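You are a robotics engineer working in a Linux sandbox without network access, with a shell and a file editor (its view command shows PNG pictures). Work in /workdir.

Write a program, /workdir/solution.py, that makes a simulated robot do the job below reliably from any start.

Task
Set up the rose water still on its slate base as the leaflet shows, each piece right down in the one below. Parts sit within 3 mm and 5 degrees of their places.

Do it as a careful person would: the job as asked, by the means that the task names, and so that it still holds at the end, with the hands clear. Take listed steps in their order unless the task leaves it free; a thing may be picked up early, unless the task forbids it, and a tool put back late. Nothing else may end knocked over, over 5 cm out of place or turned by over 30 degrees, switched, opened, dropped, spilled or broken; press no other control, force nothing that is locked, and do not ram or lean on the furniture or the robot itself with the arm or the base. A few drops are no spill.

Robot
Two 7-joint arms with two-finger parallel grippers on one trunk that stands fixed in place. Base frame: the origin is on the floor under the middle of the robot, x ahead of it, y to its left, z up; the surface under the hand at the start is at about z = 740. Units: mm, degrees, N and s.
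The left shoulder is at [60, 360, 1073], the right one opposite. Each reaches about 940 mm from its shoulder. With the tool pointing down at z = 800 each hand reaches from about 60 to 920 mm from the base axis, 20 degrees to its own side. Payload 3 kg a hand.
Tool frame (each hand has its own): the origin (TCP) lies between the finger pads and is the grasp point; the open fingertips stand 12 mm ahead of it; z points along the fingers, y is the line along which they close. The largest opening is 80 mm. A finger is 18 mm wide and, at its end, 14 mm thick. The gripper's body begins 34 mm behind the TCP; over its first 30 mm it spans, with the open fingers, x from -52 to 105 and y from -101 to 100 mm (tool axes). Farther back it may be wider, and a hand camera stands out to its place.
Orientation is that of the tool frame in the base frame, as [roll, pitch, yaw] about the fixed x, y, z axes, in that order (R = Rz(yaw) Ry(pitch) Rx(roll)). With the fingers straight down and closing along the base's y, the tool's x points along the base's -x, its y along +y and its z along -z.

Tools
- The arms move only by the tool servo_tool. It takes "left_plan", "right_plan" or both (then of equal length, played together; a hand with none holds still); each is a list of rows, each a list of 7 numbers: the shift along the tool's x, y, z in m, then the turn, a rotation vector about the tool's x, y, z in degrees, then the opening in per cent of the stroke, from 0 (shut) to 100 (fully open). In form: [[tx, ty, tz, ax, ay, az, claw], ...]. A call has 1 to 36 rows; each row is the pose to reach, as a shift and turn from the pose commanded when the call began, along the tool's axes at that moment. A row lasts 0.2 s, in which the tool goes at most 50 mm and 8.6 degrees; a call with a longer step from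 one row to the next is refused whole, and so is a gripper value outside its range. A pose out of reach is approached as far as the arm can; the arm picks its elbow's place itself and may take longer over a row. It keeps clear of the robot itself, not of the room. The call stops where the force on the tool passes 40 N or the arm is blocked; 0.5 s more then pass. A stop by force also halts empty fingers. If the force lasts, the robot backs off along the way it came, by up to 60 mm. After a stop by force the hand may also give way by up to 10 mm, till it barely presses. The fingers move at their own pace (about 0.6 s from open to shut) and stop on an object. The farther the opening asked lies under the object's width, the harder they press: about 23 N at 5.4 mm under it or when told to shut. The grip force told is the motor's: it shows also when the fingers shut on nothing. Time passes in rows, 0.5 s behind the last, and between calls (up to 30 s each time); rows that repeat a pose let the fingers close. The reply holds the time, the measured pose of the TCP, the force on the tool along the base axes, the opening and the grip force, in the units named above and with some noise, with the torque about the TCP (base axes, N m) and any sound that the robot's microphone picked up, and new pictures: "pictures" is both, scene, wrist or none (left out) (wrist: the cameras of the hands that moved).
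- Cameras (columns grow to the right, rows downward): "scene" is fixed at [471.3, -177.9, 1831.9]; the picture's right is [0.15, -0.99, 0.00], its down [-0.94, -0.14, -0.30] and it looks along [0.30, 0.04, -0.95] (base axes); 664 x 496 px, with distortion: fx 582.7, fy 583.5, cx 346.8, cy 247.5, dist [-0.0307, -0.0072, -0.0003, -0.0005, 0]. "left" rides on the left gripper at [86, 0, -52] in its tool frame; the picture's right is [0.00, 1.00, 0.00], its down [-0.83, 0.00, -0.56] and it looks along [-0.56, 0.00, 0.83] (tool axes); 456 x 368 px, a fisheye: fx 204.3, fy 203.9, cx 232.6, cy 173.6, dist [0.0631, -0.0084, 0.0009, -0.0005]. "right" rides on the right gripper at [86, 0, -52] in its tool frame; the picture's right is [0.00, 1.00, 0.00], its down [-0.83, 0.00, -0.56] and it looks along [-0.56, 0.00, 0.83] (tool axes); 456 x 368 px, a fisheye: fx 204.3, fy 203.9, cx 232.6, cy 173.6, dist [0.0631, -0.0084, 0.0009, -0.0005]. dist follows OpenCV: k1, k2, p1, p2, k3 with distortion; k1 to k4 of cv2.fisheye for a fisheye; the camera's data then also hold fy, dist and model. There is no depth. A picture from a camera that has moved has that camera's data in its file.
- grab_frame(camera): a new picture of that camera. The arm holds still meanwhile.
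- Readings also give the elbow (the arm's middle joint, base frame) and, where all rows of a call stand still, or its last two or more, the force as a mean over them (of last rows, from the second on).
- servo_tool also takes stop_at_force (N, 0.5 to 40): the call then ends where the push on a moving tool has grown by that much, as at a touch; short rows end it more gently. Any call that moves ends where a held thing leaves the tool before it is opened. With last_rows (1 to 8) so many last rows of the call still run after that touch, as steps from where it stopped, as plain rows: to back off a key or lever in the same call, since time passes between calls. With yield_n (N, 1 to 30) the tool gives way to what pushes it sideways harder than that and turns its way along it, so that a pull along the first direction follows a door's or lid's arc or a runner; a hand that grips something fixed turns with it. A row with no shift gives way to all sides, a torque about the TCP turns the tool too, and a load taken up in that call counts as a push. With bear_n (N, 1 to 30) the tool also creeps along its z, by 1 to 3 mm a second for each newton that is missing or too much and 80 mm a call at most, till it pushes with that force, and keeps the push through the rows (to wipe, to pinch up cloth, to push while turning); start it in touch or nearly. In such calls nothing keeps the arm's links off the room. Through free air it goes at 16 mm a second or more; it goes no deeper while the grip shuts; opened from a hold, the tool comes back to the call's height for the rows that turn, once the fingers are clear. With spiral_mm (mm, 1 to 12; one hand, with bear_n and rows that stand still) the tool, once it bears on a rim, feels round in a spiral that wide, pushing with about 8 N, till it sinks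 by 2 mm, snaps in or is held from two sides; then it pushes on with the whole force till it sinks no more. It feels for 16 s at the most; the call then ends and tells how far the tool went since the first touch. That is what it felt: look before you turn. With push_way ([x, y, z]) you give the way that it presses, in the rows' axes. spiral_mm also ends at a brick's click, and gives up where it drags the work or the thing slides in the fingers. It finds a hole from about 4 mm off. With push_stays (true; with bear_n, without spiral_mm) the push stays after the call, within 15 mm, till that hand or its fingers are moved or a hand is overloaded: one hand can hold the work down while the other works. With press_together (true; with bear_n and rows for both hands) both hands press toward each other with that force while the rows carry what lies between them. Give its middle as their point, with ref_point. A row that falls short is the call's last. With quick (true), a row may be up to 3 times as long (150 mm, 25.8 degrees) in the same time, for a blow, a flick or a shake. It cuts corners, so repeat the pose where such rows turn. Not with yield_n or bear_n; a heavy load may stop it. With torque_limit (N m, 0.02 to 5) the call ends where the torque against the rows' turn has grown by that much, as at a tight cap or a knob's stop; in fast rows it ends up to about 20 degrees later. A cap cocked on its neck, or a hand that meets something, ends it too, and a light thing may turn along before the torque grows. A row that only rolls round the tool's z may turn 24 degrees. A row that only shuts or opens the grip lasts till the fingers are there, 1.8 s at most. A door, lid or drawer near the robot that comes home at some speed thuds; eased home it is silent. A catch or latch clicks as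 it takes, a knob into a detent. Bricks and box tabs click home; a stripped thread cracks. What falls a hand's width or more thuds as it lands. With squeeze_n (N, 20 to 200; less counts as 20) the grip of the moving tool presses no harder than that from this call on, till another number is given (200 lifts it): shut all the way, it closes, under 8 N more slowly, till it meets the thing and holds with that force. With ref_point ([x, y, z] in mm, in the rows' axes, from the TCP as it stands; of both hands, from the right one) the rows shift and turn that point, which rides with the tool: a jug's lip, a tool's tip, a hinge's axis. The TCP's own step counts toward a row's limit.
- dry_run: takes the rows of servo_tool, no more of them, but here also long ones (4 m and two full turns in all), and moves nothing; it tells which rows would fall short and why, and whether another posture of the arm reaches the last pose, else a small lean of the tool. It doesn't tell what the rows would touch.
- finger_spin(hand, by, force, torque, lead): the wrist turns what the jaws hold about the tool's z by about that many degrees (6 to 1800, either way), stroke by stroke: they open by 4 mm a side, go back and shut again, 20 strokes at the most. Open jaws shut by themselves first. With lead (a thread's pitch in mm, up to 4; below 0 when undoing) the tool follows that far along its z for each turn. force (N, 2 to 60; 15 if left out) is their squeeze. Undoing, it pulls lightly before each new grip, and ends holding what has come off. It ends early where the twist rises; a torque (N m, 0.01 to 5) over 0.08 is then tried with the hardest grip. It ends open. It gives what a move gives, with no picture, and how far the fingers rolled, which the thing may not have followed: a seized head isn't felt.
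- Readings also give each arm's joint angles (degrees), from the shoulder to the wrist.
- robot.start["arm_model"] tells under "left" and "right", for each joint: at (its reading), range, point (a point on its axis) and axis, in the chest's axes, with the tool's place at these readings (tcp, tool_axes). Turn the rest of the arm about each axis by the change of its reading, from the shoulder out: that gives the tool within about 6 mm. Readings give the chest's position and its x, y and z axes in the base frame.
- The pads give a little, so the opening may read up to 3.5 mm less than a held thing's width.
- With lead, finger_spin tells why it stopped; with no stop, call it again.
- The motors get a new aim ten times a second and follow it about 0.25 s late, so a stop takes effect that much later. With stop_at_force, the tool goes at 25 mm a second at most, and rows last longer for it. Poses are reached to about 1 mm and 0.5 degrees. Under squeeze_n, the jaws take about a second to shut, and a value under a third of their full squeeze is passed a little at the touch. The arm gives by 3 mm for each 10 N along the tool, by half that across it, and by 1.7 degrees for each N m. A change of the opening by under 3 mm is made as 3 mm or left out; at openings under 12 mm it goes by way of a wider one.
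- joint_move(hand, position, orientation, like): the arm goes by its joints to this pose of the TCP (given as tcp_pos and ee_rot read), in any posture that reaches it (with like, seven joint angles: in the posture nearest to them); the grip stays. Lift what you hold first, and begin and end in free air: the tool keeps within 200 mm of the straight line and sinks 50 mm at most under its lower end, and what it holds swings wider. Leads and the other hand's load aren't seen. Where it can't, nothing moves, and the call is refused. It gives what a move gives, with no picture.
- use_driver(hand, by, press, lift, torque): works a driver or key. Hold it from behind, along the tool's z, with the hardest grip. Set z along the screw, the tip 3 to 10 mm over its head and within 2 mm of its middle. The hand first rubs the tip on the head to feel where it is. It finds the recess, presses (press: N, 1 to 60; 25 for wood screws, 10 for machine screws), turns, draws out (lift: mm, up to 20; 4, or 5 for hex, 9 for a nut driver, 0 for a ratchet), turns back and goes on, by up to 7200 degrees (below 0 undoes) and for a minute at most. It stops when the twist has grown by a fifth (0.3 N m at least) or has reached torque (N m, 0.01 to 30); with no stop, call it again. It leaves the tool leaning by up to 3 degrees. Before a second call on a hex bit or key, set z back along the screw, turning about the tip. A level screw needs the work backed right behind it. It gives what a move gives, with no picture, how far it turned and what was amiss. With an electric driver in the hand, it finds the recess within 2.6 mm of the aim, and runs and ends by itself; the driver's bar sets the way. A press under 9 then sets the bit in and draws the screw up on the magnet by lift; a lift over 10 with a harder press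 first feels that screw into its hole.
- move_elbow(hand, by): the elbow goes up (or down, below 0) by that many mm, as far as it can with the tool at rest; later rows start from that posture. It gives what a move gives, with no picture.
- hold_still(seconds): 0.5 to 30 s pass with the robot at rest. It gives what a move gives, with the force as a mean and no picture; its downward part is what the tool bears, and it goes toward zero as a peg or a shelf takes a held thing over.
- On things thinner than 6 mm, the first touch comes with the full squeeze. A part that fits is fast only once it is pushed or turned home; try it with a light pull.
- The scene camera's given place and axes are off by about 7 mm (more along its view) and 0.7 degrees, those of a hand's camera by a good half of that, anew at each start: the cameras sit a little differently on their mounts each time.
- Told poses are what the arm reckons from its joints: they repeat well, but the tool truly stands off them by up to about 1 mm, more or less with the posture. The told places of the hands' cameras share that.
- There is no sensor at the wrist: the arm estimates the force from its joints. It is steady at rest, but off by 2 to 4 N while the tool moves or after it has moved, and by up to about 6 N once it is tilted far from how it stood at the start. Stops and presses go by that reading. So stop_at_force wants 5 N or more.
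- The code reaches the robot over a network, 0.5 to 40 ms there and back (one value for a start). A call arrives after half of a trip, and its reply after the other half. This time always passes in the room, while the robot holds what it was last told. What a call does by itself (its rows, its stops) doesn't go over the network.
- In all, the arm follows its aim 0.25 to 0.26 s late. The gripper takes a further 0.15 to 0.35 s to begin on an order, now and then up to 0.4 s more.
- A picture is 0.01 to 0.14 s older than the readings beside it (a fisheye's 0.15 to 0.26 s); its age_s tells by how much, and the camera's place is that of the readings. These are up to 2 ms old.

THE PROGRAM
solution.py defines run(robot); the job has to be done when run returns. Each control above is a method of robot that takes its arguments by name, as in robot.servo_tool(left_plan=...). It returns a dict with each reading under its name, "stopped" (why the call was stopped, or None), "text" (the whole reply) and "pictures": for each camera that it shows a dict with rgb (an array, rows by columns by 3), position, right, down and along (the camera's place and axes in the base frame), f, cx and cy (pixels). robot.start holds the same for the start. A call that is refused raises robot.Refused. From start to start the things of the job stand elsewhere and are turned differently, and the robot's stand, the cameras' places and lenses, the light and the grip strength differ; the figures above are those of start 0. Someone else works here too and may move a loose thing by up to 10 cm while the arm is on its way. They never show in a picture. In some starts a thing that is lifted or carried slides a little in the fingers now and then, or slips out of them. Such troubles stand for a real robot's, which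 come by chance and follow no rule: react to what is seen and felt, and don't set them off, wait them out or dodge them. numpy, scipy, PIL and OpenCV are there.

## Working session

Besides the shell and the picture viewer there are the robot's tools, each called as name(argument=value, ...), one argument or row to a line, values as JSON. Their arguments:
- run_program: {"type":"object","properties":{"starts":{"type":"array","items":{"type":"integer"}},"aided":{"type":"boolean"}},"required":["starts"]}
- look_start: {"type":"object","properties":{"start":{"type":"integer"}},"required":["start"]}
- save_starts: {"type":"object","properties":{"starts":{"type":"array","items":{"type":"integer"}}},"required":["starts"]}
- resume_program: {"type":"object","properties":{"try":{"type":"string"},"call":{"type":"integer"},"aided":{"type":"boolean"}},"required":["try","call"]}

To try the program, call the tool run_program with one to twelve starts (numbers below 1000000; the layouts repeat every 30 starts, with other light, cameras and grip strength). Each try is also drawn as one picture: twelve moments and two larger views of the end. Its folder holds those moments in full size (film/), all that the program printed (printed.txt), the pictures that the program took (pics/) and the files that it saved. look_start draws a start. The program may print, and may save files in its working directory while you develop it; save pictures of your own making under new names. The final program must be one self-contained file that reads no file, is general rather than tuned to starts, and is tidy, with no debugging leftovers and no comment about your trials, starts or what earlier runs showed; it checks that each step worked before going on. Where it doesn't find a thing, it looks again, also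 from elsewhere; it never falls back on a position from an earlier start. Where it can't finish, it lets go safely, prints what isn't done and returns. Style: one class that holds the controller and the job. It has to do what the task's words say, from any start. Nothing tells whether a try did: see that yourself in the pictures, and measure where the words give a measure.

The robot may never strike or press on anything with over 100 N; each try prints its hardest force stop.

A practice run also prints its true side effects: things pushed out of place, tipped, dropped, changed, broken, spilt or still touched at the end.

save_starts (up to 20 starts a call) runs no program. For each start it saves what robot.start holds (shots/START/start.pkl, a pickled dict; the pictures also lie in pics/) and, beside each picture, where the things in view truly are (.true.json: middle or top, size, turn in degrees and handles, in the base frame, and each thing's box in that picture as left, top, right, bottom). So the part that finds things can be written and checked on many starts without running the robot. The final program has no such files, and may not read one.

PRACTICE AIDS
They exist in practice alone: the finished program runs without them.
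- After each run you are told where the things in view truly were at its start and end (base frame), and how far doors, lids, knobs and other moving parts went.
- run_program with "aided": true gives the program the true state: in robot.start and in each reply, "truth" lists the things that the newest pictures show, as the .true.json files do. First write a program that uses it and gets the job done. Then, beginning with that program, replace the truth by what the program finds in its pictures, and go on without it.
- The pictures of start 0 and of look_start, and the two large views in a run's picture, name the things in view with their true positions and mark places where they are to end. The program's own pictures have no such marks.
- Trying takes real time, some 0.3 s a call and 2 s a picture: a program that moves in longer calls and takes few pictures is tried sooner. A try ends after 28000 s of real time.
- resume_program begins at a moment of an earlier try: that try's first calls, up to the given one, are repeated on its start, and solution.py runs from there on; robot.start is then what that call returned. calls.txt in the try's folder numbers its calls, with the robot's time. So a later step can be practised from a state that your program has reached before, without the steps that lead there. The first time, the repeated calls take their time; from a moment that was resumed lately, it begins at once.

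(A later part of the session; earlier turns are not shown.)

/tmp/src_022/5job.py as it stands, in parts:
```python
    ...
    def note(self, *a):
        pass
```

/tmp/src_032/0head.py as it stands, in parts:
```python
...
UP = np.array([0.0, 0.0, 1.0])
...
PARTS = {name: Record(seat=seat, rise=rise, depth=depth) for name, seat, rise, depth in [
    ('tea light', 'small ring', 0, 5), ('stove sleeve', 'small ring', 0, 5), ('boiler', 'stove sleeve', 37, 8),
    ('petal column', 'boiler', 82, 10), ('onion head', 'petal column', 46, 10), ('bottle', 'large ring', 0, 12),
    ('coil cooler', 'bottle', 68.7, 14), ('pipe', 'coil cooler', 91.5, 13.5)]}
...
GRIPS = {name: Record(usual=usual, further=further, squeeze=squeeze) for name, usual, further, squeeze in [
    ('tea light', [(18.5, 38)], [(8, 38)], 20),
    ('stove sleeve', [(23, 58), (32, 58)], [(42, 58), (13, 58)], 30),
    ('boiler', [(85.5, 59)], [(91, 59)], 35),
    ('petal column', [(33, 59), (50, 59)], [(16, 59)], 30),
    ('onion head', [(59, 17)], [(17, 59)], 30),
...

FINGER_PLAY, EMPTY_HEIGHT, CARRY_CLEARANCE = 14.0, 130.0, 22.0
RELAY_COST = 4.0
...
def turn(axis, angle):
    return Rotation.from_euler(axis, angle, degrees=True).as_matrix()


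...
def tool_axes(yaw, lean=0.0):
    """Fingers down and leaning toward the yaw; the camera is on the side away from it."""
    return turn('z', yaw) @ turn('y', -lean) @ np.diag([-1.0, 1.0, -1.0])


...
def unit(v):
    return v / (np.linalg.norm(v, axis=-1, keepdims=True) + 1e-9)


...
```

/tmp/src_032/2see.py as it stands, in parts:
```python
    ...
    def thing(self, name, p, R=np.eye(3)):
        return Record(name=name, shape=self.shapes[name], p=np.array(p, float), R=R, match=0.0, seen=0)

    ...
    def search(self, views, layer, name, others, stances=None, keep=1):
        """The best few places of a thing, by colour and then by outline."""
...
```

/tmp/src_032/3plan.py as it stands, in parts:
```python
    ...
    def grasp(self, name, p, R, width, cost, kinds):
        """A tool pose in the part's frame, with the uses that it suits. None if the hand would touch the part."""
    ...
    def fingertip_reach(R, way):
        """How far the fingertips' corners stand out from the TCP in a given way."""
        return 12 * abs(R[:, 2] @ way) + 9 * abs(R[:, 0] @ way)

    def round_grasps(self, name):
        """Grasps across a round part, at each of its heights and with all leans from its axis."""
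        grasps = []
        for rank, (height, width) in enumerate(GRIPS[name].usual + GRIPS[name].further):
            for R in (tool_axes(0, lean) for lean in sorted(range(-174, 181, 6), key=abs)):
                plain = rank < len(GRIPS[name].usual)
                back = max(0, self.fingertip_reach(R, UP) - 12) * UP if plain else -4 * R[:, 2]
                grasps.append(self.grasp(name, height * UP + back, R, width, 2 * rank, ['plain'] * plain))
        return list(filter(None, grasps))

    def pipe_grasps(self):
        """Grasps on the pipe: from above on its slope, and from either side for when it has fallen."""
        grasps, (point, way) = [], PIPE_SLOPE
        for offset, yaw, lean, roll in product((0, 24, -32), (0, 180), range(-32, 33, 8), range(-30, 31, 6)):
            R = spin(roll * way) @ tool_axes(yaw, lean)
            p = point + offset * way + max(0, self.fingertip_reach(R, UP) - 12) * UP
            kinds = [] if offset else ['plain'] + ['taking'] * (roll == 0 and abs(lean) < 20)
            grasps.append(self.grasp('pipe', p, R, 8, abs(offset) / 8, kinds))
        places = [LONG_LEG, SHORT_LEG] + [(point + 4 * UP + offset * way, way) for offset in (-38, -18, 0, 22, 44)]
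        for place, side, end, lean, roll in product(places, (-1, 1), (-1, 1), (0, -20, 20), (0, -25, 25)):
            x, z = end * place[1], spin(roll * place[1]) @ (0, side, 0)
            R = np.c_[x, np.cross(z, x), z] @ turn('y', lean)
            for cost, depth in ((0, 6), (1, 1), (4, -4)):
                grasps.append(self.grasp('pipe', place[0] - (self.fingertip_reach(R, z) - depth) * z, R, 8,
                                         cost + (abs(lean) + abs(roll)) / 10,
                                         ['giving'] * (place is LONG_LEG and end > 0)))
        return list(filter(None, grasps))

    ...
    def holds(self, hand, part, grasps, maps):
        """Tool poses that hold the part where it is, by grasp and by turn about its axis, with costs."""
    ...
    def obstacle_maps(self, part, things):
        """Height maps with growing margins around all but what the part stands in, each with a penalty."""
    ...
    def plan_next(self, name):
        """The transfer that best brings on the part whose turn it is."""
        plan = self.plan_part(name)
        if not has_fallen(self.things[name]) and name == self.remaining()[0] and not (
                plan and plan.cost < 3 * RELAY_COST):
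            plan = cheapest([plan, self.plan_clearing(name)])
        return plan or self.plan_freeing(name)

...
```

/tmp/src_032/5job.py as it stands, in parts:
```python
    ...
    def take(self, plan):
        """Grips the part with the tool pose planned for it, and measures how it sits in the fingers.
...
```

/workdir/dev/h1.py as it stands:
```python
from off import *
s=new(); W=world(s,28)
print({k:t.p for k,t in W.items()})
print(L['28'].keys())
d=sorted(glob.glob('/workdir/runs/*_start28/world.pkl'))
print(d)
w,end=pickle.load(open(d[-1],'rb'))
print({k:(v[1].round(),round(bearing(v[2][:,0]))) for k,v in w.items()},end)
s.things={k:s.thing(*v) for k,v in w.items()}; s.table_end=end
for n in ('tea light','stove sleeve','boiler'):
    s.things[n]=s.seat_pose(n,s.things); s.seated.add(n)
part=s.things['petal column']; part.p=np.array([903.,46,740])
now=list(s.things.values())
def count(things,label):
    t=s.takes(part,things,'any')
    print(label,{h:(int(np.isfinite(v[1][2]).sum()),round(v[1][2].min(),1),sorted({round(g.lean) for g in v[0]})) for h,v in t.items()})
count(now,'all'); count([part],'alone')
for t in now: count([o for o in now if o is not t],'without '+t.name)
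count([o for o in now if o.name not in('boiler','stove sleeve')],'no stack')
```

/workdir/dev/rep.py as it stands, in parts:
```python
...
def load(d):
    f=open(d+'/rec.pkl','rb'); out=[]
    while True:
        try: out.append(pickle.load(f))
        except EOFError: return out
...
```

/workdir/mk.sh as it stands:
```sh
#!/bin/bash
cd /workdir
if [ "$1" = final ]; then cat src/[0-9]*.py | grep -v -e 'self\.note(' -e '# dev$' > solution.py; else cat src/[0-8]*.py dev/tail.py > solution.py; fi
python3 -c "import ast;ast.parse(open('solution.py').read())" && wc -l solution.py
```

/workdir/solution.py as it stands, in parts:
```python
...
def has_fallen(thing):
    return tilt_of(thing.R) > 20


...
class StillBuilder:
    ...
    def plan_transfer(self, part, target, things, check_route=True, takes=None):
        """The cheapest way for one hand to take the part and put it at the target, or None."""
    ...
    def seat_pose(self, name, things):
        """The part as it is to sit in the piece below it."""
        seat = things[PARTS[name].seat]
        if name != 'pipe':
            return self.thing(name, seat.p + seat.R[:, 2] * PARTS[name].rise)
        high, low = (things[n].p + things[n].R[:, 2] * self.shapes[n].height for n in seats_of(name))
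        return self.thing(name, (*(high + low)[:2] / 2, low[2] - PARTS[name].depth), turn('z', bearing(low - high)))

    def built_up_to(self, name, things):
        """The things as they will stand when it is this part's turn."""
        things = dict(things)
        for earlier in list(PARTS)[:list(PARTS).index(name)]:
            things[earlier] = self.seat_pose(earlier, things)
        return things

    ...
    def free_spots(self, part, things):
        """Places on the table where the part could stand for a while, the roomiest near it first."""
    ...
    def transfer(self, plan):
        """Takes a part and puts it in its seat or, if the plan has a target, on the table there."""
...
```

run_program(
  starts=[28],
  aided=true,
)

```text
start 28: the program ran to its end; ended at 42 s after 20 calls; force stops 0; side effects: none; picture: runs/033_start28/film.png
truly, at the start (base frame, mm): slate base middle [738.0, -106.0, 754.0], turned -91.0 degrees; tea light middle [597.0, -58.0, 748.0], turned -83.0 degrees; stove sleeve middle [592.0, 66.0, 762.0], turned -153.0 degrees; copper boiler middle [581.0, 189.0, 786.0], turned -82.0 degrees; petal column middle [811.0, 80.0, 768.0], turned 130.0 degrees; onion head middle [729.0, 257.0, 770.0], turned -70.0 degrees; rose water bottle middle [607.0, -147.0, 782.0], turned -92.0 degrees; coil cooler middle [873.0, -180.0, 792.0], turned -172.0 degrees; swan neck pipe middle [864.0, -340.0, 802.0], turned -73.0 degrees; cooler block middle [630.0, -285.0, 753.0], turned -90.0 degrees; name plate middle [660.0, 400.0, 765.0], turned -90.0 degrees; plate block middle [660.0, 400.0, 750.0], turned -90.0 degrees; rose head middle [651.0, 506.0, 788.0], turned -50.0 degrees
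truly, at the end (base frame, mm): slate base middle [738.0, -106.0, 754.0], turned -91.0 degrees; tea light middle [597.0, -58.0, 748.0], turned -83.0 degrees; stove sleeve middle [592.0, 66.0, 762.0], turned -153.0 degrees; copper boiler middle [581.0, 189.0, 786.0], turned -82.0 degrees; petal column middle [811.0, 80.0, 768.0], turned 130.0 degrees; onion head middle [729.0, 257.0, 770.0], turned -70.0 degrees; rose water bottle middle [607.0, -147.0, 782.0], turned -92.0 degrees; coil cooler middle [873.0, -180.0, 792.0], turned -172.0 degrees; swan neck pipe middle [864.0, -340.0, 802.0], turned -73.0 degrees; cooler block middle [630.0, -285.0, 753.0], turned -90.0 degrees
[  60.   359.9 1073. ]
48 8 917.0 [-0.4 -1.6 -0.4] 0.1 [16.8, 58.3, 7.1, 43.5, -9.1, 30.5, 3.7] [-2.1, -1.4, 1.2] None
48 4 921.1 [ 0.2  0.7 -0.3] 0.6 [16.7, 61.5, 7.9, 37.6, -8.4, 33.5, 2.1] [-1.1, -2.1, 0.3] None
48 3 922.1 [-0.2  0.2  0.4] 0.2 [17.1, 61.7, 7.2, 37.3, -8.8, 33.3, 3.0] [-1.1, -1.7, 0.6] None
48 2 923.1 [ 0.5 -0.1 -0.9] 0.4 [17.2, 62.7, 7.4, 35.8, -8.6, 33.5, 2.9] [-1.6, -1.2, 0.9] None
48 1 924.1 [-1.  -0.1  0.3] 0.1 [17.4, 63.5, 7.2, 33.9, -8.7, 34.9, 2.8] [-1.8, -1.2, -0.1] None
48 0.3 924.8 [ 0.3 -0.1 -0.3] 0.1 [18.1, 68.2, 6.9, 25.5, -7.9, 38.5, 1.9] [-0.6, -1.6, 1.3] None
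48 -2 927.1 [-2.   0.8  0. ] 0.4 [18.6, 66.0, 4.4, 29.4, -4.7, 36.6, 0.7] [-0.6, -2.3, 1.2] None
-48 8 917.0 [-0.8 -0.9  1.1] 0.3 [8.6, 60.2, 25.6, 43.2, -31.0, 32.2, -168.5] [-1.6, -1.0, 0.6] None
-48 4 921.1 [0.  0.5 0.4] 0.3 [10.1, 63.3, 25.6, 37.1, -30.4, 35.0, -170.4] [-0.8, -2.4, -0.4] None
-48 3 922.1 [ 0.1 -0.5 -0.1] 0.3 [10.5, 64.3, 25.8, 35.5, -30.1, 35.2, -170.9] [-1.4, -1.9, 0.2] None
-48 2 923.1 [ 0.4  0.4 -0.3] 0.4 [11.8, 66.8, 25.9, 30.3, -29.1, 38.3, -172.6] [-1.6, -2.6, 0.1] None
-48 1 924.1 [-0.1 -0.  -0.1] 0.6 [11.9, 67.0, 26.0, 30.1, -29.2, 37.8, -173.2] [-1.7, -1.4, 0.4] None
-48 0.3 924.8 [-0.1  0.2  1.1] 0.3 [12.2, 67.5, 25.8, 29.1, -29.1, 37.9, -172.8] [-1.1, -2.4, 0.5] None
-48 -2 927.1 [-2.4  0.5 -0.3] 0.3 [15.9, 67.6, 14.2, 27.2, -15.8, 38.1, -176.1] [-1.5, -2.1, 0.1] None
```

```bash
cd /workdir/dev; cat ed.py; cat > /tmp/e.py <<'E'
import re
f='/workdir/src/3plan.py'; s=open(f).read()
old=s[s.index('    def round_grasps'):s.index('    def pipe_grasps')]
new='''    def round_grasps(self, name):
        """Grasps across a round part, at each of its heights and with all leans from its axis.

        For a part at the limit of the arm's reach there are also some with only the pads' front corners on it.
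        """
        grasps = []
        for rank, (height, width) in enumerate(GRIPS[name].usual + GRIPS[name].further):
            for lean in sorted(range(-174, 181, 6), key=abs):
                R, plain = tool_axes(0, lean), rank < len(GRIPS[name].usual)
                back = max(0, self.fingertip_reach(R, UP) - 12) * UP if plain else -4 * R[:, 2]
                grasps.append(self.grasp(name, height * UP + back, R, width, 2 * rank, ['plain'] * plain))
                if plain and 36 <= abs(lean) <= 54:
                    ahead = unit(R[:, 2] * (1, 1, 0))
                    p = (height + 1) * UP - (self.fingertip_reach(R, ahead) - CORNER_OVERLAP) * ahead
                    grasps.append(self.grasp(name, p, R, width, 3 * RELAY_COST, []))
        return list(filter(None, grasps))

'''
open(f,'w').write(s.replace(old,new))
f='/workdir/src/0head.py'; s=open(f).read()
s=s.replace("FINGER_PLAY, EMPTY_HEIGHT, CARRY_CLEARANCE = 14.0, 130.0, 22.0","FINGER_PLAY, CORNER_OVERLAP, EMPTY_HEIGHT, CARRY_CLEARANCE = 14.0, 4.5, 130.0, 22.0")
open(f,'w').write(s)
E
python3 /tmp/e.py
cat > h3.py <<'E'
from off import *
s=new()
out=turn('z',-20)[:,0]
for n in list(PARTS)[:-1]:
    res=[]
    for sel in (lambda g:g.cost<12,lambda g:True):
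        G=[g for g in s.part_grasps[n] if sel(g)]
        for r in range(930,860,-1):
            part=s.thing(n,np.r_[(s.shoulder['left']+r*out)[:2],740])
            c=s.holds('left',part,G,s.obstacle_maps(part,[part]))[2]
            if np.isfinite(c).any():
                k=np.unravel_index(c.argmin(),c.shape)[0]
                res.append((r,round(G[k].lean),G[k].p.round(1).tolist())); break
    print(n,len(s.part_grasps[n]),res)
E
python3 h3.py
cat >> h1.py <<'E'
t=time.time(); p=s.plan_next('petal column'); print(time.time()-t,p and (p.hand,p.cost,p.take[0],lean(p.take[1]),p.target and p.target.p))
E
python3 h1.py | tail -4
```

```text
def sub(f,a,b):
    f='/workdir/'+f; s=open(f).read(); assert s.count(a)==1,(f,a,s.count(a)); open(f,'w').write(s.replace(a,b))
def cut(f,a,b,new):
    """replace from marker a up to (not including) marker b"""
    f='/workdir/'+f; s=open(f).read(); assert s.count(a)==1,(f,a,s.count(a)); i=s.index(a); j=s.index(b,i+1) if b else len(s); open(f,'w').write(s[:i]+new+s[j:])
H,I,S,P,M,J=['src/%s.py'%n for n in ('0head','1init','2see','3plan','4move','5job')]
tea light 128 [(887, 48, [0.0, 0.0, 21.2]), (896, 48, [10.4, 0.0, 19.5])]
stove sleeve 150 [(897, 48, [3.0, 0.0, 44.7]), (901, 48, [10.4, 0.0, 33.0])]
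boiler 64 [(912, 54, [-3.2, 0.0, 93.4]), (917, 48, [-10.4, 0.0, 86.5])]
petal column 101 [(897, 48, [0.0, 0.0, 52.7]), (907, 48, [10.4, 0.0, 51.0])]
onion head 86 [(899, 48, [0.0, 0.0, 61.7]), (909, 48, [-10.4, 0.0, 60.0])]
bottle 82 [(898, 48, [0.0, 0.0, 56.7]), (908, 48, [-10.4, 0.0, 55.0])]
coil cooler 143 [(907, 48, [0.0, 0.0, 89.7]), (917, 48, [-10.4, 0.0, 88.0])]
without glass dome {'left': (11, np.float64(7.6), [42, 48, 54])}
without cooler block {'left': (11, np.float64(7.6), [42, 48, 54])}
no stack {'left': (15, np.float64(5.7), [42, 48, 54])}
4.014037609100342 ('left', np.float64(29.485807450363275), array([894.73,  52.01, 791.  ]), np.float64(42.00000000422003), array([840., 140., 740.]))
```

```bash
cd /workdir; ./mk.sh; cat dev/mkdrop.sh; cat dev/sm.py
```

```text
2009 solution.py
#!/bin/bash
# mkdrop.sh "{probabilities}" seed
cd /workdir; ./mk.sh; python3 -c "
import sys; open('solution.py','a').write(open('dev/drop.py').read()%(sys.argv[1],int(sys.argv[2])))" "$1" "$2"
# brief summary of run logs: sm.py prefix [starts]
import sys,glob,re,numpy as np
for d in sorted(glob.glob('/workdir/runs/%s_start*'%sys.argv[1]),key=lambda d:int(d.split('start')[1])):
    st=d.split('start')[1]
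    if len(sys.argv)>2 and st not in sys.argv[2:]: continue
    print('==',st)
    for l in open(d+'/log.txt'):
        l=l.rstrip(); m=re.match(r' *\d+/ *\d+ +\d+s (.{6}) (\w+) +d\[(.*?)\] r\[(.*?)\] m(\S+)',l)
        show='fallen' in l or ' close ' in l or '!!' in l and 'watch' not in l or 'call' in l
        if m:
            tag=m[2]; D=np.array(m[3].split(),float); R=np.array(m[4].split(),float); q=float(m[5])
            show=(q<.42 and 'stove' not in m[1] and tag not in('there','press','press2','grip')) or q<.3 and tag not in('there','press')
            if tag=='load': show|=np.linalg.norm(D)>2.5 or np.linalg.norm(R)>2
            if tag=='press': show|=abs(D[2])>1.8 or 'NOSTOP' in l
            if tag in('press2','atseat'): show=True
            if tag in('hover','grip','seat','placed','shift'): show|=np.linalg.norm(D)>3.5 or np.linalg.norm(R)>3
        m=re.search(r'plan .* cost (\S+) yaw \S+ (.*)',l)
        if m: show=float(m[1])>6 or bool(m[2].strip())
        if show: print(l[:150])
```

run_program(
  starts=[148],
)

```text
start 148: the program ran to its end; ended at 332 s after 194 calls; force stops 0; side effects: none; picture: runs/034_start148/film.png
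truly, at the start (base frame, mm): slate base middle [738.0, -106.0, 754.0], turned -91.0 degrees; tea light middle [597.0, -58.0, 748.0], turned -83.0 degrees; stove sleeve middle [592.0, 66.0, 762.0], turned -153.0 degrees; copper boiler middle [581.0, 189.0, 786.0], turned -82.0 degrees; petal column middle [811.0, 80.0, 768.0], turned 130.0 degrees; onion head middle [729.0, 257.0, 770.0], turned -70.0 degrees; rose water bottle middle [607.0, -147.0, 782.0], turned -92.0 degrees; coil cooler middle [873.0, -180.0, 792.0], turned -172.0 degrees; swan neck pipe middle [864.0, -340.0, 802.0], turned -73.0 degrees; name plate middle [660.0, 400.0, 765.0], turned -90.0 degrees; cooler block middle [630.0, -285.0, 753.0], turned -90.0 degrees; plate block middle [660.0, 400.0, 750.0], turned -90.0 degrees; rose head middle [651.0, 506.0, 788.0], turned -50.0 degrees; glass dome middle [800.0, 455.0, 822.0], turned -90.0 degrees; rose block middle [650.0, 505.0, 755.0], turned -90.0 degrees; pipe rest middle [864.0, -339.0, 777.0], turned -73.0 degrees
truly, at the end (base frame, mm): slate base middle [738.0, -106.0, 754.0], turned -91.0 degrees; stove sleeve middle [739.0, -52.0, 778.0], turned -153.0 degrees; copper boiler middle [739.0, -52.0, 839.0], turned -82.0 degrees; petal column middle [738.0, -52.0, 903.0], turned 106.0 degrees; onion head middle [738.0, -52.0, 951.0], turned -69.0 degrees; rose water bottle middle [737.0, -172.0, 798.0], turned -92.0 degrees; coil cooler middle [737.0, -173.0, 877.0], turned -172.0 degrees; swan neck pipe middle [738.0, -113.0, 966.0], turned -90.0 degrees; rose head middle [651.0, 506.0, 788.0], turned -50.0 degrees; cooler block middle [630.0, -285.0, 753.0], turned -90.0 degrees; rose block middle [650.0, 505.0, 755.0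], turned -90.0 degrees; name plate middle [660.0, 400.0, 765.0], turned -90.0 degrees; plate block middle [660.0, 400.0, 750.0], turned -90.0 degrees
The still is set up.
```

```bash
cd /workdir; ./mk.sh; cat >> solution.py <<'E'
class _Dbg(_Dbg):
    def find_fixtures(s,views):
        views=super().find_fixtures(views)
        for n in ('tea light','stove sleeve','boiler'):
            s.things[n]=s.seat_pose(n,s.things); s.seated.add(n)
        return views
_run=run
def run(robot):
    if 'arm_model' not in robot.start:
        robot.start['arm_model']={'left':{'point':[[60,360,0]]},'right':{'point':[[60,-360,0]]}}
    _run(robot)
E
```

```text
2009 solution.py
```

resume_program(
  try="032_start148",
  call=104,
)

```text
start 148: the program ran to its end; ended at 447 s after 155 calls; force stops 0; side effects: none; picture: runs/035_start148/film.png
truly, at the start (base frame, mm): slate base middle [738.0, -106.0, 754.0], turned -91.0 degrees; tea light middle [597.0, -58.0, 748.0], turned -83.0 degrees; stove sleeve middle [592.0, 66.0, 762.0], turned -153.0 degrees; copper boiler middle [581.0, 189.0, 786.0], turned -82.0 degrees; petal column middle [811.0, 80.0, 768.0], turned 130.0 degrees; onion head middle [729.0, 257.0, 770.0], turned -70.0 degrees; rose water bottle middle [607.0, -147.0, 782.0], turned -92.0 degrees; coil cooler middle [873.0, -180.0, 792.0], turned -172.0 degrees; swan neck pipe middle [864.0, -340.0, 802.0], turned -73.0 degrees; name plate middle [660.0, 400.0, 765.0], turned -90.0 degrees; cooler block middle [630.0, -285.0, 753.0], turned -90.0 degrees; plate block middle [660.0, 400.0, 750.0], turned -90.0 degrees; rose head middle [651.0, 506.0, 788.0], turned -50.0 degrees; glass dome middle [800.0, 455.0, 822.0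], turned -90.0 degrees; rose block middle [650.0, 505.0, 755.0], turned -90.0 degrees; pipe rest middle [864.0, -339.0, 777.0], turned -73.0 degrees
truly, at the end (base frame, mm): slate base middle [738.0, -106.0, 754.0], turned -91.0 degrees; stove sleeve middle [738.0, -51.0, 778.0], turned -154.0 degrees; copper boiler middle [738.0, -51.0, 839.0], turned -82.0 degrees; petal column middle [738.0, -51.0, 903.0], turned 153.0 degrees; onion head middle [739.0, -52.0, 951.0], turned -70.0 degrees; rose water bottle middle [737.0, -172.0, 798.0], turned -93.0 degrees; coil cooler middle [737.0, -172.0, 877.0], turned -160.0 degrees; swan neck pipe middle [738.0, -112.0, 966.0], turned -91.0 degrees; rose head middle [651.0, 506.0, 788.0], turned -50.0 degrees; cooler block middle [630.0, -285.0, 753.0], turned -90.0 degrees; rose block middle [650.0, 505.0, 755.0], turned -90.0 degrees; name plate middle [660.0, 400.0, 765.0], turned -90.0 degrees; plate block middle [660.0, 400.0, 750.0], turned -90.0 degrees
The still is set up.
```

```bash
cd /workdir; grep -n -e petal runs/035_start148/log.txt | cut -c1-160
./mk.sh; cat >> solution.py <<'E'
class _Dbg(_Dbg):
    done=None
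    def make_ready(s,name):
        s.done=s.done or set()
        part=s.things[name]
        if name!='pipe' and name not in s.done and not has_fallen(part):
            s.done.add(name); keep=s.part_grasps[name]; now=list(s.things.values())
            s.part_grasps[name]=[g for g in keep if g.cost>=12 and abs(g.lean-48)<1]
            takes=s.takes(part,now,'any'); s.part_grasps[name]=keep
            later=list(s.built_up_to(name,s.things).values())
            for spot in s.free_spots(part,now+later)[:20] if takes else ():
                stand=s.thing(name,spot)
                plan=np.linalg.norm(spot-part.p)>50 and s.plan_transfer(stand,s.seat_pose(name,s.things),later) and s.plan_transfer(part,stand,now,takes=takes)
                if plan:
                    plan.target=stand; s.note('CORNER '+name); s.transfer(plan); break
        return super().make_ready(name)
E
```

```text
6: 38/14  236s petal  found  [904.2 46.8 740.0] m0.64 axis [-0.0 -0.0 57.3]
11: 38/14  236s petal  plan   [904.2 46.8 740.0] left lean 42 cost 29.7 yaw -31->-13 [840.0 140.0 740.0]
12: 43/15  251s petal  hover  d[0.1 -0.2 0.0] r[-0.0 -0.0 -0.0] m0.80 n289
13: 45/16  258s petal  low    d[-0.7 0.4 0.0] r[0.0 0.0 0.0] m0.45 n306
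14: 47/17  260s petal  grip   d[-0.5 -0.1 -0.0] r[-0.0 0.0 -0.0] m0.55 n286 at[903.8 46.5 740.0] gap 58.0 80.0 F 25 0
15: 50/18  264s petal  load   d[0.5 -0.4 -0.1] r[0.0 0.4 -0.0] m0.59 n285
16: 54/18  274s petal  plan   [840.0 140.0 740.0] left lean 12 cost 0.8 yaw -24->-24 
17: 56/19  276s petal  hover  d[-1.7 0.7 -0.0] r[0.0 -0.0 0.0] m0.68 n308
18: 58/20  283s petal  low    d[2.2 -1.0 0.0] r[0.0 0.0 0.0] m0.59 n153
19: 60/21  284s petal  grip   d[1.1 -0.0 0.0] r[-0.0 0.0 -0.0] m0.36 n143 at[839.4 140.7 740.0] gap 57.5 80.0 F 25 0
20: 67/24  294s petal  load   d[0.2 -0.2 0.1] r[0.2 0.3 -0.0] m0.50 n147
22: 69/24  302s petal  press  d[-0.6 -0.1 -0.0] r[-0.0 0.1 0.0] m0.36 n143
23: 72/25  305s petal  placed d[0.4 -0.6 1.1] r[-0.2 -0.2 0.0] m0.72 n293 at[740.0 -51.3 876.1]
29: 85/31  326s petal  seat   d[0.1 -0.6 -0.0] r[-0.0 -0.0 0.0] m0.60 n661
2009 solution.py
```

run_program(
  starts=[1,8,20,26],
  aided=true,
)

```text
start 1: the program ran to its end; ended at 545 s after 306 calls; force stops 0; side effects: none; picture: runs/036_start1/film.png
truly, at the start (base frame, mm): slate base middle [756.0, -1.0, 754.0], turned -84.0 degrees; tea light middle [869.0, 221.0, 748.0], turned -127.0 degrees; stove sleeve middle [660.0, 222.0, 762.0], turned 35.0 degrees; copper boiler middle [666.0, 370.0, 786.0], turned -20.0 degrees; petal column middle [773.0, 247.0, 768.0], turned -163.0 degrees; onion head middle [815.0, 383.0, 770.0], turned -60.0 degrees; rose water bottle middle [914.0, -143.0, 782.0], turned -170.0 degrees; coil cooler middle [603.0, -321.0, 792.0], turned -154.0 degrees; swan neck pipe middle [744.0, -235.0, 802.0], turned -87.0 degrees; cooler block middle [630.0, -185.0, 753.0], turned -90.0 degrees; pipe rest middle [744.0, -235.0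, 777.0], turned -87.0 degrees; name plate middle [660.0, 500.0, 765.0], turned -90.0 degrees; plate block middle [660.0, 500.0, 750.0], turned -90.0 degrees; rose head middle [651.0, 606.0, 788.0], turned -50.0 degrees; glass dome middle [800.0, 555.0, 822.0], turned -90.0 degrees
truly, at the end (base frame, mm): slate base middle [756.0, -1.0, 754.0], turned -84.0 degrees; stove sleeve middle [750.0, 53.0, 778.0], turned 36.0 degrees; copper boiler middle [750.0, 53.0, 839.0], turned -44.0 degrees; petal column middle [750.0, 53.0, 903.0], turned -152.0 degrees; onion head middle [751.0, 53.0, 951.0], turned -47.0 degrees; rose water bottle middle [764.0, -66.0, 798.0], turned 163.0 degrees; coil cooler middle [764.0, -66.0, 877.0], turned -154.0 degrees; swan neck pipe middle [758.0, -7.0, 966.0], turned -83.0 degrees; name plate middle [660.0, 500.0, 765.0], turned -90.0 degrees; plate block middle [660.0, 500.0, 750.0], turned -90.0 degrees; rose block middle [650.0, 605.0, 755.0], turned -90.0 degrees; cooler block middle [630.0, -185.0, 753.0], turned -90.0 degrees
The still is set up.

start 8: the program ran to its end; ended at 528 s after 278 calls; force stops 0; side effects: none; picture: runs/036_start8/film.png
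truly, at the start (base frame, mm): slate base middle [768.0, -15.0, 754.0], turned -88.0 degrees; tea light middle [735.0, 225.0, 748.0], turned 61.0 degrees; stove sleeve middle [617.0, 143.0, 762.0], turned -54.0 degrees; copper boiler middle [617.0, 283.0, 786.0], turned -126.0 degrees; petal column middle [908.0, 110.0, 768.0], turned -52.0 degrees; onion head middle [780.0, 395.0, 770.0], turned 141.0 degrees; rose water bottle middle [600.0, 31.0, 782.0], turned 101.0 degrees; coil cooler middle [638.0, -163.0, 802.0], turned -95.0 degrees; swan neck pipe middle [749.0, -240.0, 802.0], turned -81.0 degrees; cooler block middle [638.0, -163.0, 753.0], turned -95.0 degrees; pipe rest middle [749.0, -239.0, 777.0], turned -81.0 degrees; name plate middle [660.0, 500.0, 765.0], turned -90.0 degrees; plate block middle [660.0, 500.0, 750.0], turned -90.0 degrees; rose head middle [651.0, 606.0, 788.0], turned -50.0 degrees; glass dome middle [800.0, 555.0, 822.0], turned -90.0 degrees
truly, at the end (base frame, mm): slate base middle [768.0, -15.0, 754.0], turned -88.0 degrees; stove sleeve middle [767.0, 40.0, 778.0], turned -39.0 degrees; copper boiler middle [768.0, 40.0, 839.0], turned -114.0 degrees; petal column middle [768.0, 40.0, 903.0], turned -1.0 degrees; onion head middle [767.0, 40.0, 951.0], turned 105.0 degrees; rose water bottle middle [771.0, -80.0, 798.0], turned 124.0 degrees; coil cooler middle [771.0, -80.0, 877.0], turned -95.0 degrees; swan neck pipe middle [769.0, -20.0, 966.0], turned -88.0 degrees; rose head middle [651.0, 606.0, 788.0], turned -50.0 degrees; name plate middle [660.0, 500.0, 765.0], turned -90.0 degrees; plate block middle [660.0, 500.0, 750.0], turned -90.0 degrees; rose block middle [650.0, 605.0, 755.0], turned -90.0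 degrees; cooler block middle [639.0, -162.0, 753.0], turned -95.0 degrees
The still is set up.

start 20: the program ran to its end; ended at 688 s after 354 calls; force stops 0; side effects: none; picture: runs/036_start20/film.png
truly, at the start (base frame, mm): slate base middle [752.0, 53.0, 754.0], turned 92.0 degrees; tea light middle [590.0, 118.0, 748.0], turned 31.0 degrees; stove sleeve middle [596.0, 212.0, 762.0], turned -101.0 degrees; copper boiler middle [657.0, 333.0, 786.0], turned 151.0 degrees; petal column middle [825.0, 244.0, 768.0], turned 117.0 degrees; onion head middle [819.0, 366.0, 770.0], turned -170.0 degrees; rose water bottle middle [629.0, -43.0, 782.0], turned -33.0 degrees; coil cooler middle [912.0, -141.0, 792.0], turned 38.0 degrees; swan neck pipe middle [768.0, -229.0, 802.0], turned -79.0 degrees; pipe rest middle [768.0, -228.0, 777.0], turned -79.0 degrees; cooler block middle [630.0, -135.0, 753.0], turned -90.0 degrees; name plate middle [660.0, 550.0, 765.0], turned -90.0 degrees; plate block middle [660.0, 550.0, 750.0], turned -90.0 degrees
truly, at the end (base frame, mm): slate base middle [752.0, 53.0, 754.0], turned 92.0 degrees; stove sleeve middle [754.0, -2.0, 778.0], turned -65.0 degrees; copper boiler middle [753.0, -3.0, 839.0], turned 152.0 degrees; petal column middle [753.0, -3.0, 903.0], turned 152.0 degrees; onion head middle [753.0, -2.0, 951.0], turned -158.0 degrees; rose water bottle middle [751.0, 119.0, 798.0], turned -21.0 degrees; coil cooler middle [750.0, 118.0, 877.0], turned 86.0 degrees; swan neck pipe middle [751.0, 59.0, 966.0], turned 91.0 degrees; name plate middle [660.0, 550.0, 765.0], turned -90.0 degrees; plate block middle [660.0, 550.0, 750.0], turned -90.0 degrees; rose block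 middle [650.0, 655.0, 755.0], turned -90.0 degrees; cooler block middle [630.0, -135.0, 753.0], turned -90.0 degrees
Setback: the tea light slipped out of the fingers.
The still is set up.

start 26: the program ran to its end; ended at 534 s after 288 calls; force stops 0; side effects: none; picture: runs/036_start26/film.png
truly, at the start (base frame, mm): slate base middle [783.0, -1.0, 754.0], turned 93.0 degrees; tea light middle [655.0, 72.0, 748.0], turned 101.0 degrees; stove sleeve middle [602.0, 151.0, 762.0], turned -33.0 degrees; copper boiler middle [657.0, 262.0, 786.0], turned 86.0 degrees; petal column middle [796.0, 229.0, 768.0], turned -107.0 degrees; onion head middle [617.0, 382.0, 770.0], turned -17.0 degrees; rose water bottle middle [643.0, -9.0, 782.0], turned 141.0 degrees; coil cooler middle [851.0, -206.0, 792.0], turned -174.0 degrees; swan neck pipe middle [756.0, -235.0, 802.0], turned -75.0 degrees; cooler block middle [630.0, -185.0, 753.0], turned -90.0 degrees; name plate middle [660.0, 500.0, 765.0], turned -90.0 degrees; pipe rest middle [756.0, -235.0, 777.0], turned -75.0 degrees; plate block middle [660.0, 500.0, 750.0], turned -90.0 degrees; rose head middle [651.0, 606.0, 788.0], turned -50.0 degrees; glass dome middle [800.0, 555.0, 822.0], turned -90.0 degrees; rose block middle [650.0, 605.0, 755.0], turned -90.0 degrees
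truly, at the end (base frame, mm): slate base middle [783.0, -1.0, 754.0], turned 93.0 degrees; stove sleeve middle [786.0, -56.0, 778.0], turned -93.0 degrees; copper boiler middle [786.0, -56.0, 839.0], turned 86.0 degrees; petal column middle [787.0, -56.0, 903.0], turned -94.0 degrees; onion head middle [788.0, -56.0, 951.0], turned -40.0 degrees; rose water bottle middle [779.0, 63.0, 798.0], turned -169.0 degrees; coil cooler middle [779.0, 63.0, 877.0], turned -78.0 degrees; swan neck pipe middle [783.0, 4.0, 966.0], turned 94.0 degrees; rose head middle [651.0, 606.0, 788.0], turned -50.0 degrees; name plate middle [660.0, 500.0, 765.0], turned -90.0 degrees; plate block middle [660.0, 500.0, 750.0], turned -90.0 degrees; rose block middle [650.0, 605.0, 755.0], turned -90.0 degrees; cooler block middle [630.0, -185.0, 753.0], turned -90.0 degrees
The still is set up.
```

```bash
cd /workdir; for s in 1 8 20 26; do echo == $s; grep -A7 CORNER runs/036_start$s/log.txt | grep -e ' grip ' -e ' load ' -e slipped -e ' low ' | cut -c1-140; done; echo; grep -n -B8 -A16 slipped runs/036_start20/log.txt | cut -c1-150
```

```text
== 1
 74/23  134s stove  low    d[0.7 -1.5 0.0] r[-0.0 -0.0 -0.0] m0.62 n202
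 76/24  136s stove  grip   d[0.2 -1.0 -0.0] r[-0.1 -0.1 -0.0] m0.67 n178 at[659.5 222.0 740.0] gap 51.3 57.6 F 0 31
 79/25  140s stove  load   d[-0.1 -0.2 -0.1] r[-0.1 -0.1 0.0] m0.77 n178
115/34  207s boiler low    d[0.3 -0.7 0.0] r[-0.0 -0.0 -0.0] m0.89 n138
117/35  209s boiler grip   d[0.1 -0.4 -0.0] r[0.0 -0.0 -0.0] m0.89 n118 at[666.4 370.6 740.0] gap 58.5 72.8 F 38 0
120/36  213s boiler load   d[-0.5 0.1 -0.2] r[0.0 -0.0 0.0] m0.84 n119
146/45  261s petal  low    d[-2.2 -1.6 -0.0] r[-0.0 0.0 -0.0] m0.83 n268
148/46  263s petal  grip   d[-0.9 -0.1 0.0] r[0.0 0.0 0.0] m0.48 n254 at[773.5 250.3 740.0] gap 58.0 72.8 F 31 0
151/47  266s petal  load   d[-0.7 0.0 -5.4] r[0.4 -0.4 -0.0] m0.54 n252
181/56  322s onion  low    d[0.1 0.6 0.0] r[-0.0 0.0 -0.0] m0.73 n92
183/57  324s onion  grip   d[0.2 0.3 0.0] r[0.0 -0.0 0.0] m0.69 n73 at[815.2 384.4 740.0] gap 16.2 72.8 F 28 0
186/58  328s onion  load   d[-0.3 -0.2 0.3] r[-0.1 0.1 -0.0] m0.71 n71
216/66  387s bottle low    d[-0.4 -0.3 -0.0] r[-0.0 -0.0 0.0] m0.43 n134
218/67  389s bottle grip   d[-0.1 -0.0 -0.0] r[-0.0 -0.0 0.0] m0.47 n126 at[913.7 -142.0 740.0] gap 31.3 53.0 F 0 30
221/68  395s bottle load   d[-7.2 -3.2 -1.2] r[-3.2 7.2 -0.0] m0.39 n166
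256/78  460s coil c low    d[0.3 0.7 -0.0] r[0.0 0.0 0.0] m0.71 n107
258/79  461s coil c grip   d[0.2 0.4 -0.0] r[0.0 -0.0 -0.0] m0.68 n89 at[604.3 -321.3 740.0] gap 31.3 53.0 F 0 30
261/80  465s coil c load   d[0.1 0.2 -0.2] r[0.1 -0.0 -0.0] m0.68 n90
== 8
 67/26  124s stove  low    d[-0.6 -0.3 0.0] r[-0.0 -0.0 0.0] m0.37 n176
 69/27  126s stove  grip   d[-0.4 0.8 -0.0] r[-0.0 -0.0 0.0] m0.41 n150 at[617.0 144.7 740.0] gap 57.8 79.9 F 27 0
 72/28  133s stove  load   d[0.3 0.0 -0.6] r[0.2 -0.9 0.0] m0.73 n150
 96/36  185s boiler low    d[-0.7 -0.4 -0.0] r[0.0 0.0 0.0] m0.90 n123
 98/37  187s boiler grip   d[-0.4 0.1 -0.0] r[0.0 -0.0 -0.0] m0.89 n103 at[617.9 283.3 740.0] gap 58.6 79.9 F 28 0
101/38  190s boiler load   d[0.1 -0.0 -0.1] r[-0.0 -0.0 0.0] m0.86 n102
125/46  240s petal  low    d[-0.1 -2.0 0.0] r[0.0 0.0 -0.0] m0.69 n225
127/47  242s petal  grip   d[0.1 0.0 -0.0] r[0.1 -0.0 0.0] m0.45 n191 at[841.5 203.6 740.0] gap 56.7 79.9 F 27 0
130/48  246s petal  load   d[-0.1 0.2 -2.0] r[0.2 -0.2 -0.0] m0.50 n189
161/56  306s onion  low    d[1.1 -0.2 0.0] r[-0.0 0.0 -0.0] m0.58 n175
163/57  308s onion  grip   d[-0.2 0.1 0.0] r[0.1 0.0 0.0] m0.68 n145 at[780.4 395.8 740.0] gap 16.2 79.9 F 27 0
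166/58  312s onion  load   d[0.7 0.2 -5.3] r[0.1 -0.4 -0.0] m0.70 n157
194/67  365s bottle low    d[0.1 -0.9 0.0] r[0.0 0.0 -0.0] m0.53 n119
196/68  366s bottle grip   d[1.0 -0.2 0.0] r[0.0 -0.0 -0.0] m0.81 n93 at[601.3 32.3 740.0] gap 52.9 79.9 F 26 0
199/69  373s bottle load   d[0.2 -0.5 0.5] r[-0.0 -0.1 0.0] m0.69 n91
225/77  436s coil c low    d[-2.1 -3.4 -0.0] r[0.0 -0.0 0.0] m0.60 n153
227/78  438s coil c grip   d[0.3 -1.6 0.0] r[-0.0 0.0 -0.0] m0.33 n120 at[640.9 -162.5 750.0] gap 52.1 68.3 F 28 0
230/79  443s coil c load   d[0.4 -0.5 1.6] r[-0.2 -0.0 0.0] m0.49 n169
== 20
 43/16   79s tea li low    d[0.4 0.6 0.0] r[-0.0 -0.0 0.0] m0.98 n47
 45/17   82s tea li grip   d[0.2 -0.0 0.0] r[0.0 -0.0 0.0] m0.92 n31 at[589.6 119.2 740.0] gap 36.4 79.9 F 18 0
 48/18   90s tea li load   d[1.1 0.3 -2.2] r[0.0 -0.0 -0.0] m0.75 n29
135/44  266s stove  low    d[0.6 -1.1 -0.0] r[-0.0 0.0 0.0] m0.60 n182
137/45  268s stove  grip   d[0.4 -0.5 -0.0] r[-0.0 0.0 0.0] m0.58 n161 at[594.8 213.2 740.0] gap 58.1 51.7 F 30 0
140/46  272s stove  load   d[1.0 0.2 0.0] r[0.0 -0.2 0.0] m0.75 n161
166/54  328s boiler low    d[0.4 -0.1 0.0] r[-0.0 -0.0 0.0] m0.90 n129
168/55  330s boiler grip   d[0.4 -0.0 -0.0] r[0.0 -0.0 0.0] m0.84 n108 at[656.8 334.2 740.0] gap 58.1 73.4 F 38 0
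171/56  334s boiler load   d[0.2 0.1 -0.1] r[0.0 -0.0 -0.0] m0.88 n108
195/64  384s petal  low    d[0.0 -0.9 -0.0] r[-0.0 0.0 0.0] m0.82 n249
197/65  385s petal  grip   d[-0.2 -0.0 0.0] r[-0.0 -0.0 0.0] m0.77 n222 at[824.2 246.4 740.0] gap 56.8 73.4 F 30 0
200/66  390s petal  load   d[0.2 0.0 -0.4] r[-0.6 0.5 -0.0] m0.79 n220
226/75  445s onion  low    d[-0.2 -0.3 0.0] r[-0.0 0.0 0.0] m0.79 n103
228/76  447s onion  grip   d[-0.2 -0.2 0.0] r[-0.0 -0.0 0.0] m0.74 n76 at[818.3 367.9 740.0] gap 16.0 73.4 F 30 0
231/77  451s onion  load   d[-0.0 0.2 0.1] r[0.0 0.0 0.0] m0.77 n81
261/86  510s bottle low    d[-1.1 -0.5 0.0] r[-0.0 -0.0 -0.0] m0.63 n163
263/87  512s bottle grip   d[-0.3 -0.5 0.0] r[-0.0 -0.0 -0.0] m0.59 n149 at[628.4 -42.3 740.0] gap 53.0 73.4 F 28 0
266/88  515s bottle load   d[0.4 -0.0 0.1] r[0.1 -0.7 -0.0] m0.61 n147
300/97  580s coil c low    d[0.7 -1.6 0.0] r[0.0 0.0 0.0] m0.57 n103
302/98  581s coil c grip   d[0.3 -0.3 0.0] r[-0.0 -0.0 -0.0] m0.65 n88 at[910.4 -138.5 740.0] gap 68.3 52.0 F 0 29
305/99  587s coil c load   d[-0.5 -0.3 -0.1] r[0.0 0.3 -0.0] m0.67 n88
== 26
 63/22  111s stove  low    d[0.2 -0.8 -0.0] r[-0.0 -0.0 -0.0] m0.68 n202
 65/23  113s stove  grip   d[0.1 -1.0 -0.0] r[-0.1 -0.0 -0.0] m0.68 n179 at[601.0 150.5 740.0] gap 80.0 57.4 F 0 28
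 68/24  121s stove  load   d[0.4 -0.4 -0.1] r[-0.1 -0.1 0.0] m0.73 n179
 97/33  178s boiler low    d[-2.0 -0.7 0.0] r[-0.0 0.0 -0.0] m0.46 n157
 99/34  181s boiler grip   d[-0.4 -0.4 -0.0] r[0.0 -0.0 0.0] m0.67 n121 at[657.1 261.1 740.0] gap 80.0 58.3 F 0 32
102/35  184s boiler load   d[0.6 1.0 0.1] r[0.3 -0.2 -0.0] m0.67 n120
132/44  241s petal  low    d[-2.0 -1.1 0.0] r[-0.0 0.0 -0.0] m0.65 n251
134/45  243s petal  grip   d[-0.9 0.7 -0.0] r[-0.0 -0.0 -0.0] m0.41 n235 at[797.0 229.8 740.0] gap 58.0 73.7 F 28 0
137/46  247s petal  load   d[-0.9 -1.0 1.1] r[0.1 -0.1 -0.0] m0.68 n227
166/55  305s onion  low    d[-0.0 0.9 -0.0] r[-0.0 0.0 0.0] m0.52 n105
168/56  306s onion  grip   d[-0.1 0.1 0.0] r[-0.0 0.0 0.0] m0.54 n77 at[617.7 382.8 740.0] gap 15.9 73.7 F 27 0
171/57  310s onion  load   d[-1.4 -0.1 -6.0] r[-0.0 0.5 -0.0] m0.68 n79
197/66  364s bottle low    d[0.3 0.6 0.0] r[0.0 -0.0 0.0] m0.61 n107
199/67  366s bottle grip   d[-0.4 0.7 0.0] r[0.0 0.0 -0.0] m0.69 n92 at[642.3 -8.9 740.0] gap 53.1 73.7 F 27 0
202/68  371s bottle load   d[-0.9 1.4 0.4] r[0.8 0.5 0.0] m0.62 n87
231/77  429s coil c low    d[-1.0 1.1 0.0] r[-0.0 -0.0 -0.0] m0.57 n236
233/78  430s coil c grip   d[-0.3 0.5 -0.0] r[0.2 -0.1 0.0] m0.67 n212 at[851.8 -206.9 740.0] gap 68.4 53.4 F 0 28
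236/79  437s coil c load   d[-0.1 0.4 0.1] r[0.2 -0.2 -0.0] m0.73 n209

16- 43/16   79s tea li low    d[0.4 0.6 0.0] r[-0.0 -0.0 0.0] m0.98 n47
17- 45/17   82s tea li grip   d[0.2 -0.0 0.0] r[0.0 -0.0 0.0] m0.92 n31 at[589.6 119.2 740.0] gap 36.4 79.9 F 18 0
18- 48/18   90s tea li load   d[1.1 0.3 -2.2] r[0.0 -0.0 -0.0] m0.75 n29
19- 52/18  102s tea li plan   [580.0 480.0 740.0] left lean -0 cost 0.2 yaw -36->-36 
20- 56/19  109s tea li hover  d[-1.6 -0.6 -0.0] r[0.0 0.0 -0.0] m0.77 n83
21- 58/20  116s tea li low    d[2.0 -0.2 0.0] r[-0.0 -0.0 0.0] m0.82 n82
22- 60/21  118s tea li grip   d[0.3 -0.2 -0.0] r[0.0 0.0 -0.0] m0.71 n47 at[578.7 479.2 740.0] gap 36.7 79.9 F 18 0
23-   call 62 stopped in row 32 (left hand): the held thing left the tool; the commanded pose is now the measured one
24: 62/21  126s !! the tea light slipped out of the fingers
25- 85/29  157s slate  there  d[-0.3 -1.3 -0.0] r[-0.0 0.0 0.0] m0.82 n628
26- 85/29  157s boiler there  d[0.2 -2.4 0.0] r[-0.0 -0.0 0.0] m0.80 n545
27- 85/29  157s coil c there  d[0.1 0.2 0.0] r[-0.0 -0.0 -0.0] m0.73 n766
28- 85/29  157s onion  there  d[-0.5 -2.5 -0.0] r[-0.0 -0.0 -0.0] m0.75 n578
29- 85/29  157s petal  there  d[-0.5 -1.7 -0.0] r[-0.0 -0.0 -0.0] m0.70 n981
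30- 85/29  157s pipe   there  d[-0.4 -0.5 0.0] r[-0.0 0.0 0.2] m0.82 n562
31- 85/29  157s stove  there  d[1.2 -1.2 0.0] r[-0.0 -0.0 -0.0] m0.74 n591
32- 85/29  157s bottle there  d[0.5 -0.7 0.0] r[0.0 -0.0 -0.0] m0.63 n584
33- 85/29  157s cooler there  d[-0.3 -0.2 0.0] r[0.0 -0.0 -0.3] m0.71 n334
34- 93/32  175s tea li close  [766.9 83.8 765.2] m0.74 axis [14.7 -18.5 52.2]
35- 93/32  175s tea li fallen [766.9 83.8 765.2] m0.74 axis [14.7 -18.5 52.2]
36- 93/32  175s tea li plan   [766.9 83.8 765.2] left lean -7 cost 6.9 yaw -41->-58 [580.0 80.0 740.0]
37- 98/33  190s tea li hover  d[0.3 1.9 -0.5] r[1.5 0.3 -0.3] m0.83 n84
38-100/34  197s tea li low    d[0.4 -1.5 -0.8] r[2.7 1.3 -0.3] m0.90 n83
39-102/35  198s tea li grip   d[-0.1 -0.1 -0.0] r[-0.0 0.0 0.0] m0.36 n55 at[767.2 85.7 764.8] gap 36.7 79.9 F 18 0
40-105/36  203s tea li load   d[-1.1 2.0 1.5] r[5.7 3.2 -0.0] m0.54 n55
```

```bash
cd /workdir/dev; cat > h4.py <<'E'
import glob,re,json,numpy as np
L=json.load(open('/workdir/layouts.json'))
TN={'tea li':'tea light','stove ':'stove sleeve','boiler':'copper boiler','petal ':'petal column','onion ':'onion head','bottle':'rose water bottle','coil c':'coil cooler','pipe  ':'swan neck pipe'}
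r=lambda p:round(np.hypot(p[0]-60,abs(p[1])-360))
out=[];runs=0
for f in sorted(glob.glob('/workdir/runs/*/log.txt')):
    k=int(re.search(r'start(\d+)',f)[1])%30; pos={}; pend=None; runs+=1
    for l in open(f):
        m=re.match(r' *\d+/ *\d+ +\d+s (.{6}) plan +\[(.*?)\]',l)
        if m:
            p=np.array(m[2].split(),float)
            if pend and pend[0]==m[1]:
                d=np.linalg.norm((p-pend[1])[:2])
                if d>8: out.append((f[14:26],m[1],r(pend[1]),r(p),round(d),p[:2].round().tolist()))
                pend=None
            last=(m[1],p)
        if 'not where it was' in l or 'gone when' in l or 'on its way down' in l or 'did not close' in l:
            try: pend=last
            except NameError: pass
print(runs,len(out))
for o in sorted(out,key=lambda o:-o[2]): print(o)
E
python3 h4.py
```

```text
122 35
('023_start2/l', 'onion ', 849, 884, 52, [944.0, 345.0])
('022_start17/', 'onion ', 830, 894, 68, [916.0, 100.0])
('018_start17/', 'stove ', 827, 581, 845, [640.0, 391.0])
('028_start22/', 'onion ', 803, 808, 11, [868.0, -383.0])
('030_start131', 'petal ', 801, 782, 55, [830.0, 222.0])
('029_start25/', 'tea li', 795, 859, 80, [878.0, 96.0])
('026_start4/l', 'petal ', 786, 704, 89, [761.0, 419.0])
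('027_start12/', 'onion ', 775, 745, 97, [798.0, 466.0])
('018_start17/', 'stove ', 762, 827, 268, [885.0, -417.0])
('020_start20/', 'onion ', 759, 744, 51, [803.0, 318.0])
('026_start8/l', 'tea li', 689, 658, 49, [712.0, 270.0])
('025_start9/l', 'onion ', 682, 735, 60, [779.0, 208.0])
('027_start3/l', 'coil c', 663, 663, 19, [679.0, 124.0])
('022_start15/', 'boiler', 651, 741, 90, [800.0, 322.0])
('020_start22/', 'petal ', 626, 560, 75, [619.0, 392.0])
('024_start7/l', 'pipe  ', 625, 619, 11, [662.0, -219.0])
('028_start22/', 'petal ', 625, 534, 100, [593.0, 320.0])
('023_start3/l', 'boiler', 624, 564, 75, [622.0, 311.0])
('024_start7/l', 'bottle', 622, 601, 69, [646.0, -228.0])
('026_start1/l', 'stove ', 616, 598, 94, [617.0, 141.0])
('026_start0/l', 'tea li', 614, 576, 82, [573.0, -97.0])
('030_start123', 'stove ', 612, 603, 66, [581.0, 56.0])
('026_start6/l', 'pipe  ', 601, 590, 48, [646.0, -291.0])
('030_start122', 'boiler', 601, 624, 63, [682.0, 312.0])
('026_start6/l', 'pipe  ', 599, 601, 51, [649.0, -243.0])
('027_start3/l', 'coil c', 593, 663, 70, [686.0, 142.0])
('018_start18/', 'tea li', 587, 621, 53, [627.0, 107.0])
('029_start27/', 'tea li', 585, 554, 58, [565.0, 132.0])
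('028_start2/l', 'onion ', 581, 557, 25, [615.0, 401.0])
('029_start27/', 'petal ', 580, 564, 16, [624.0, 342.0])
('031_start134', 'stove ', 574, 636, 73, [685.0, 241.0])
('018_start19/', 'stove ', 545, 581, 74, [639.0, 314.0])
('018_start4/l', 'boiler', 544, 543, 78, [595.0, 268.0])
('024_start5/l', 'stove ', 543, 529, 63, [579.0, 257.0])
('030_start125', 'tea li', 530, 557, 31, [571.0, 137.0])
```

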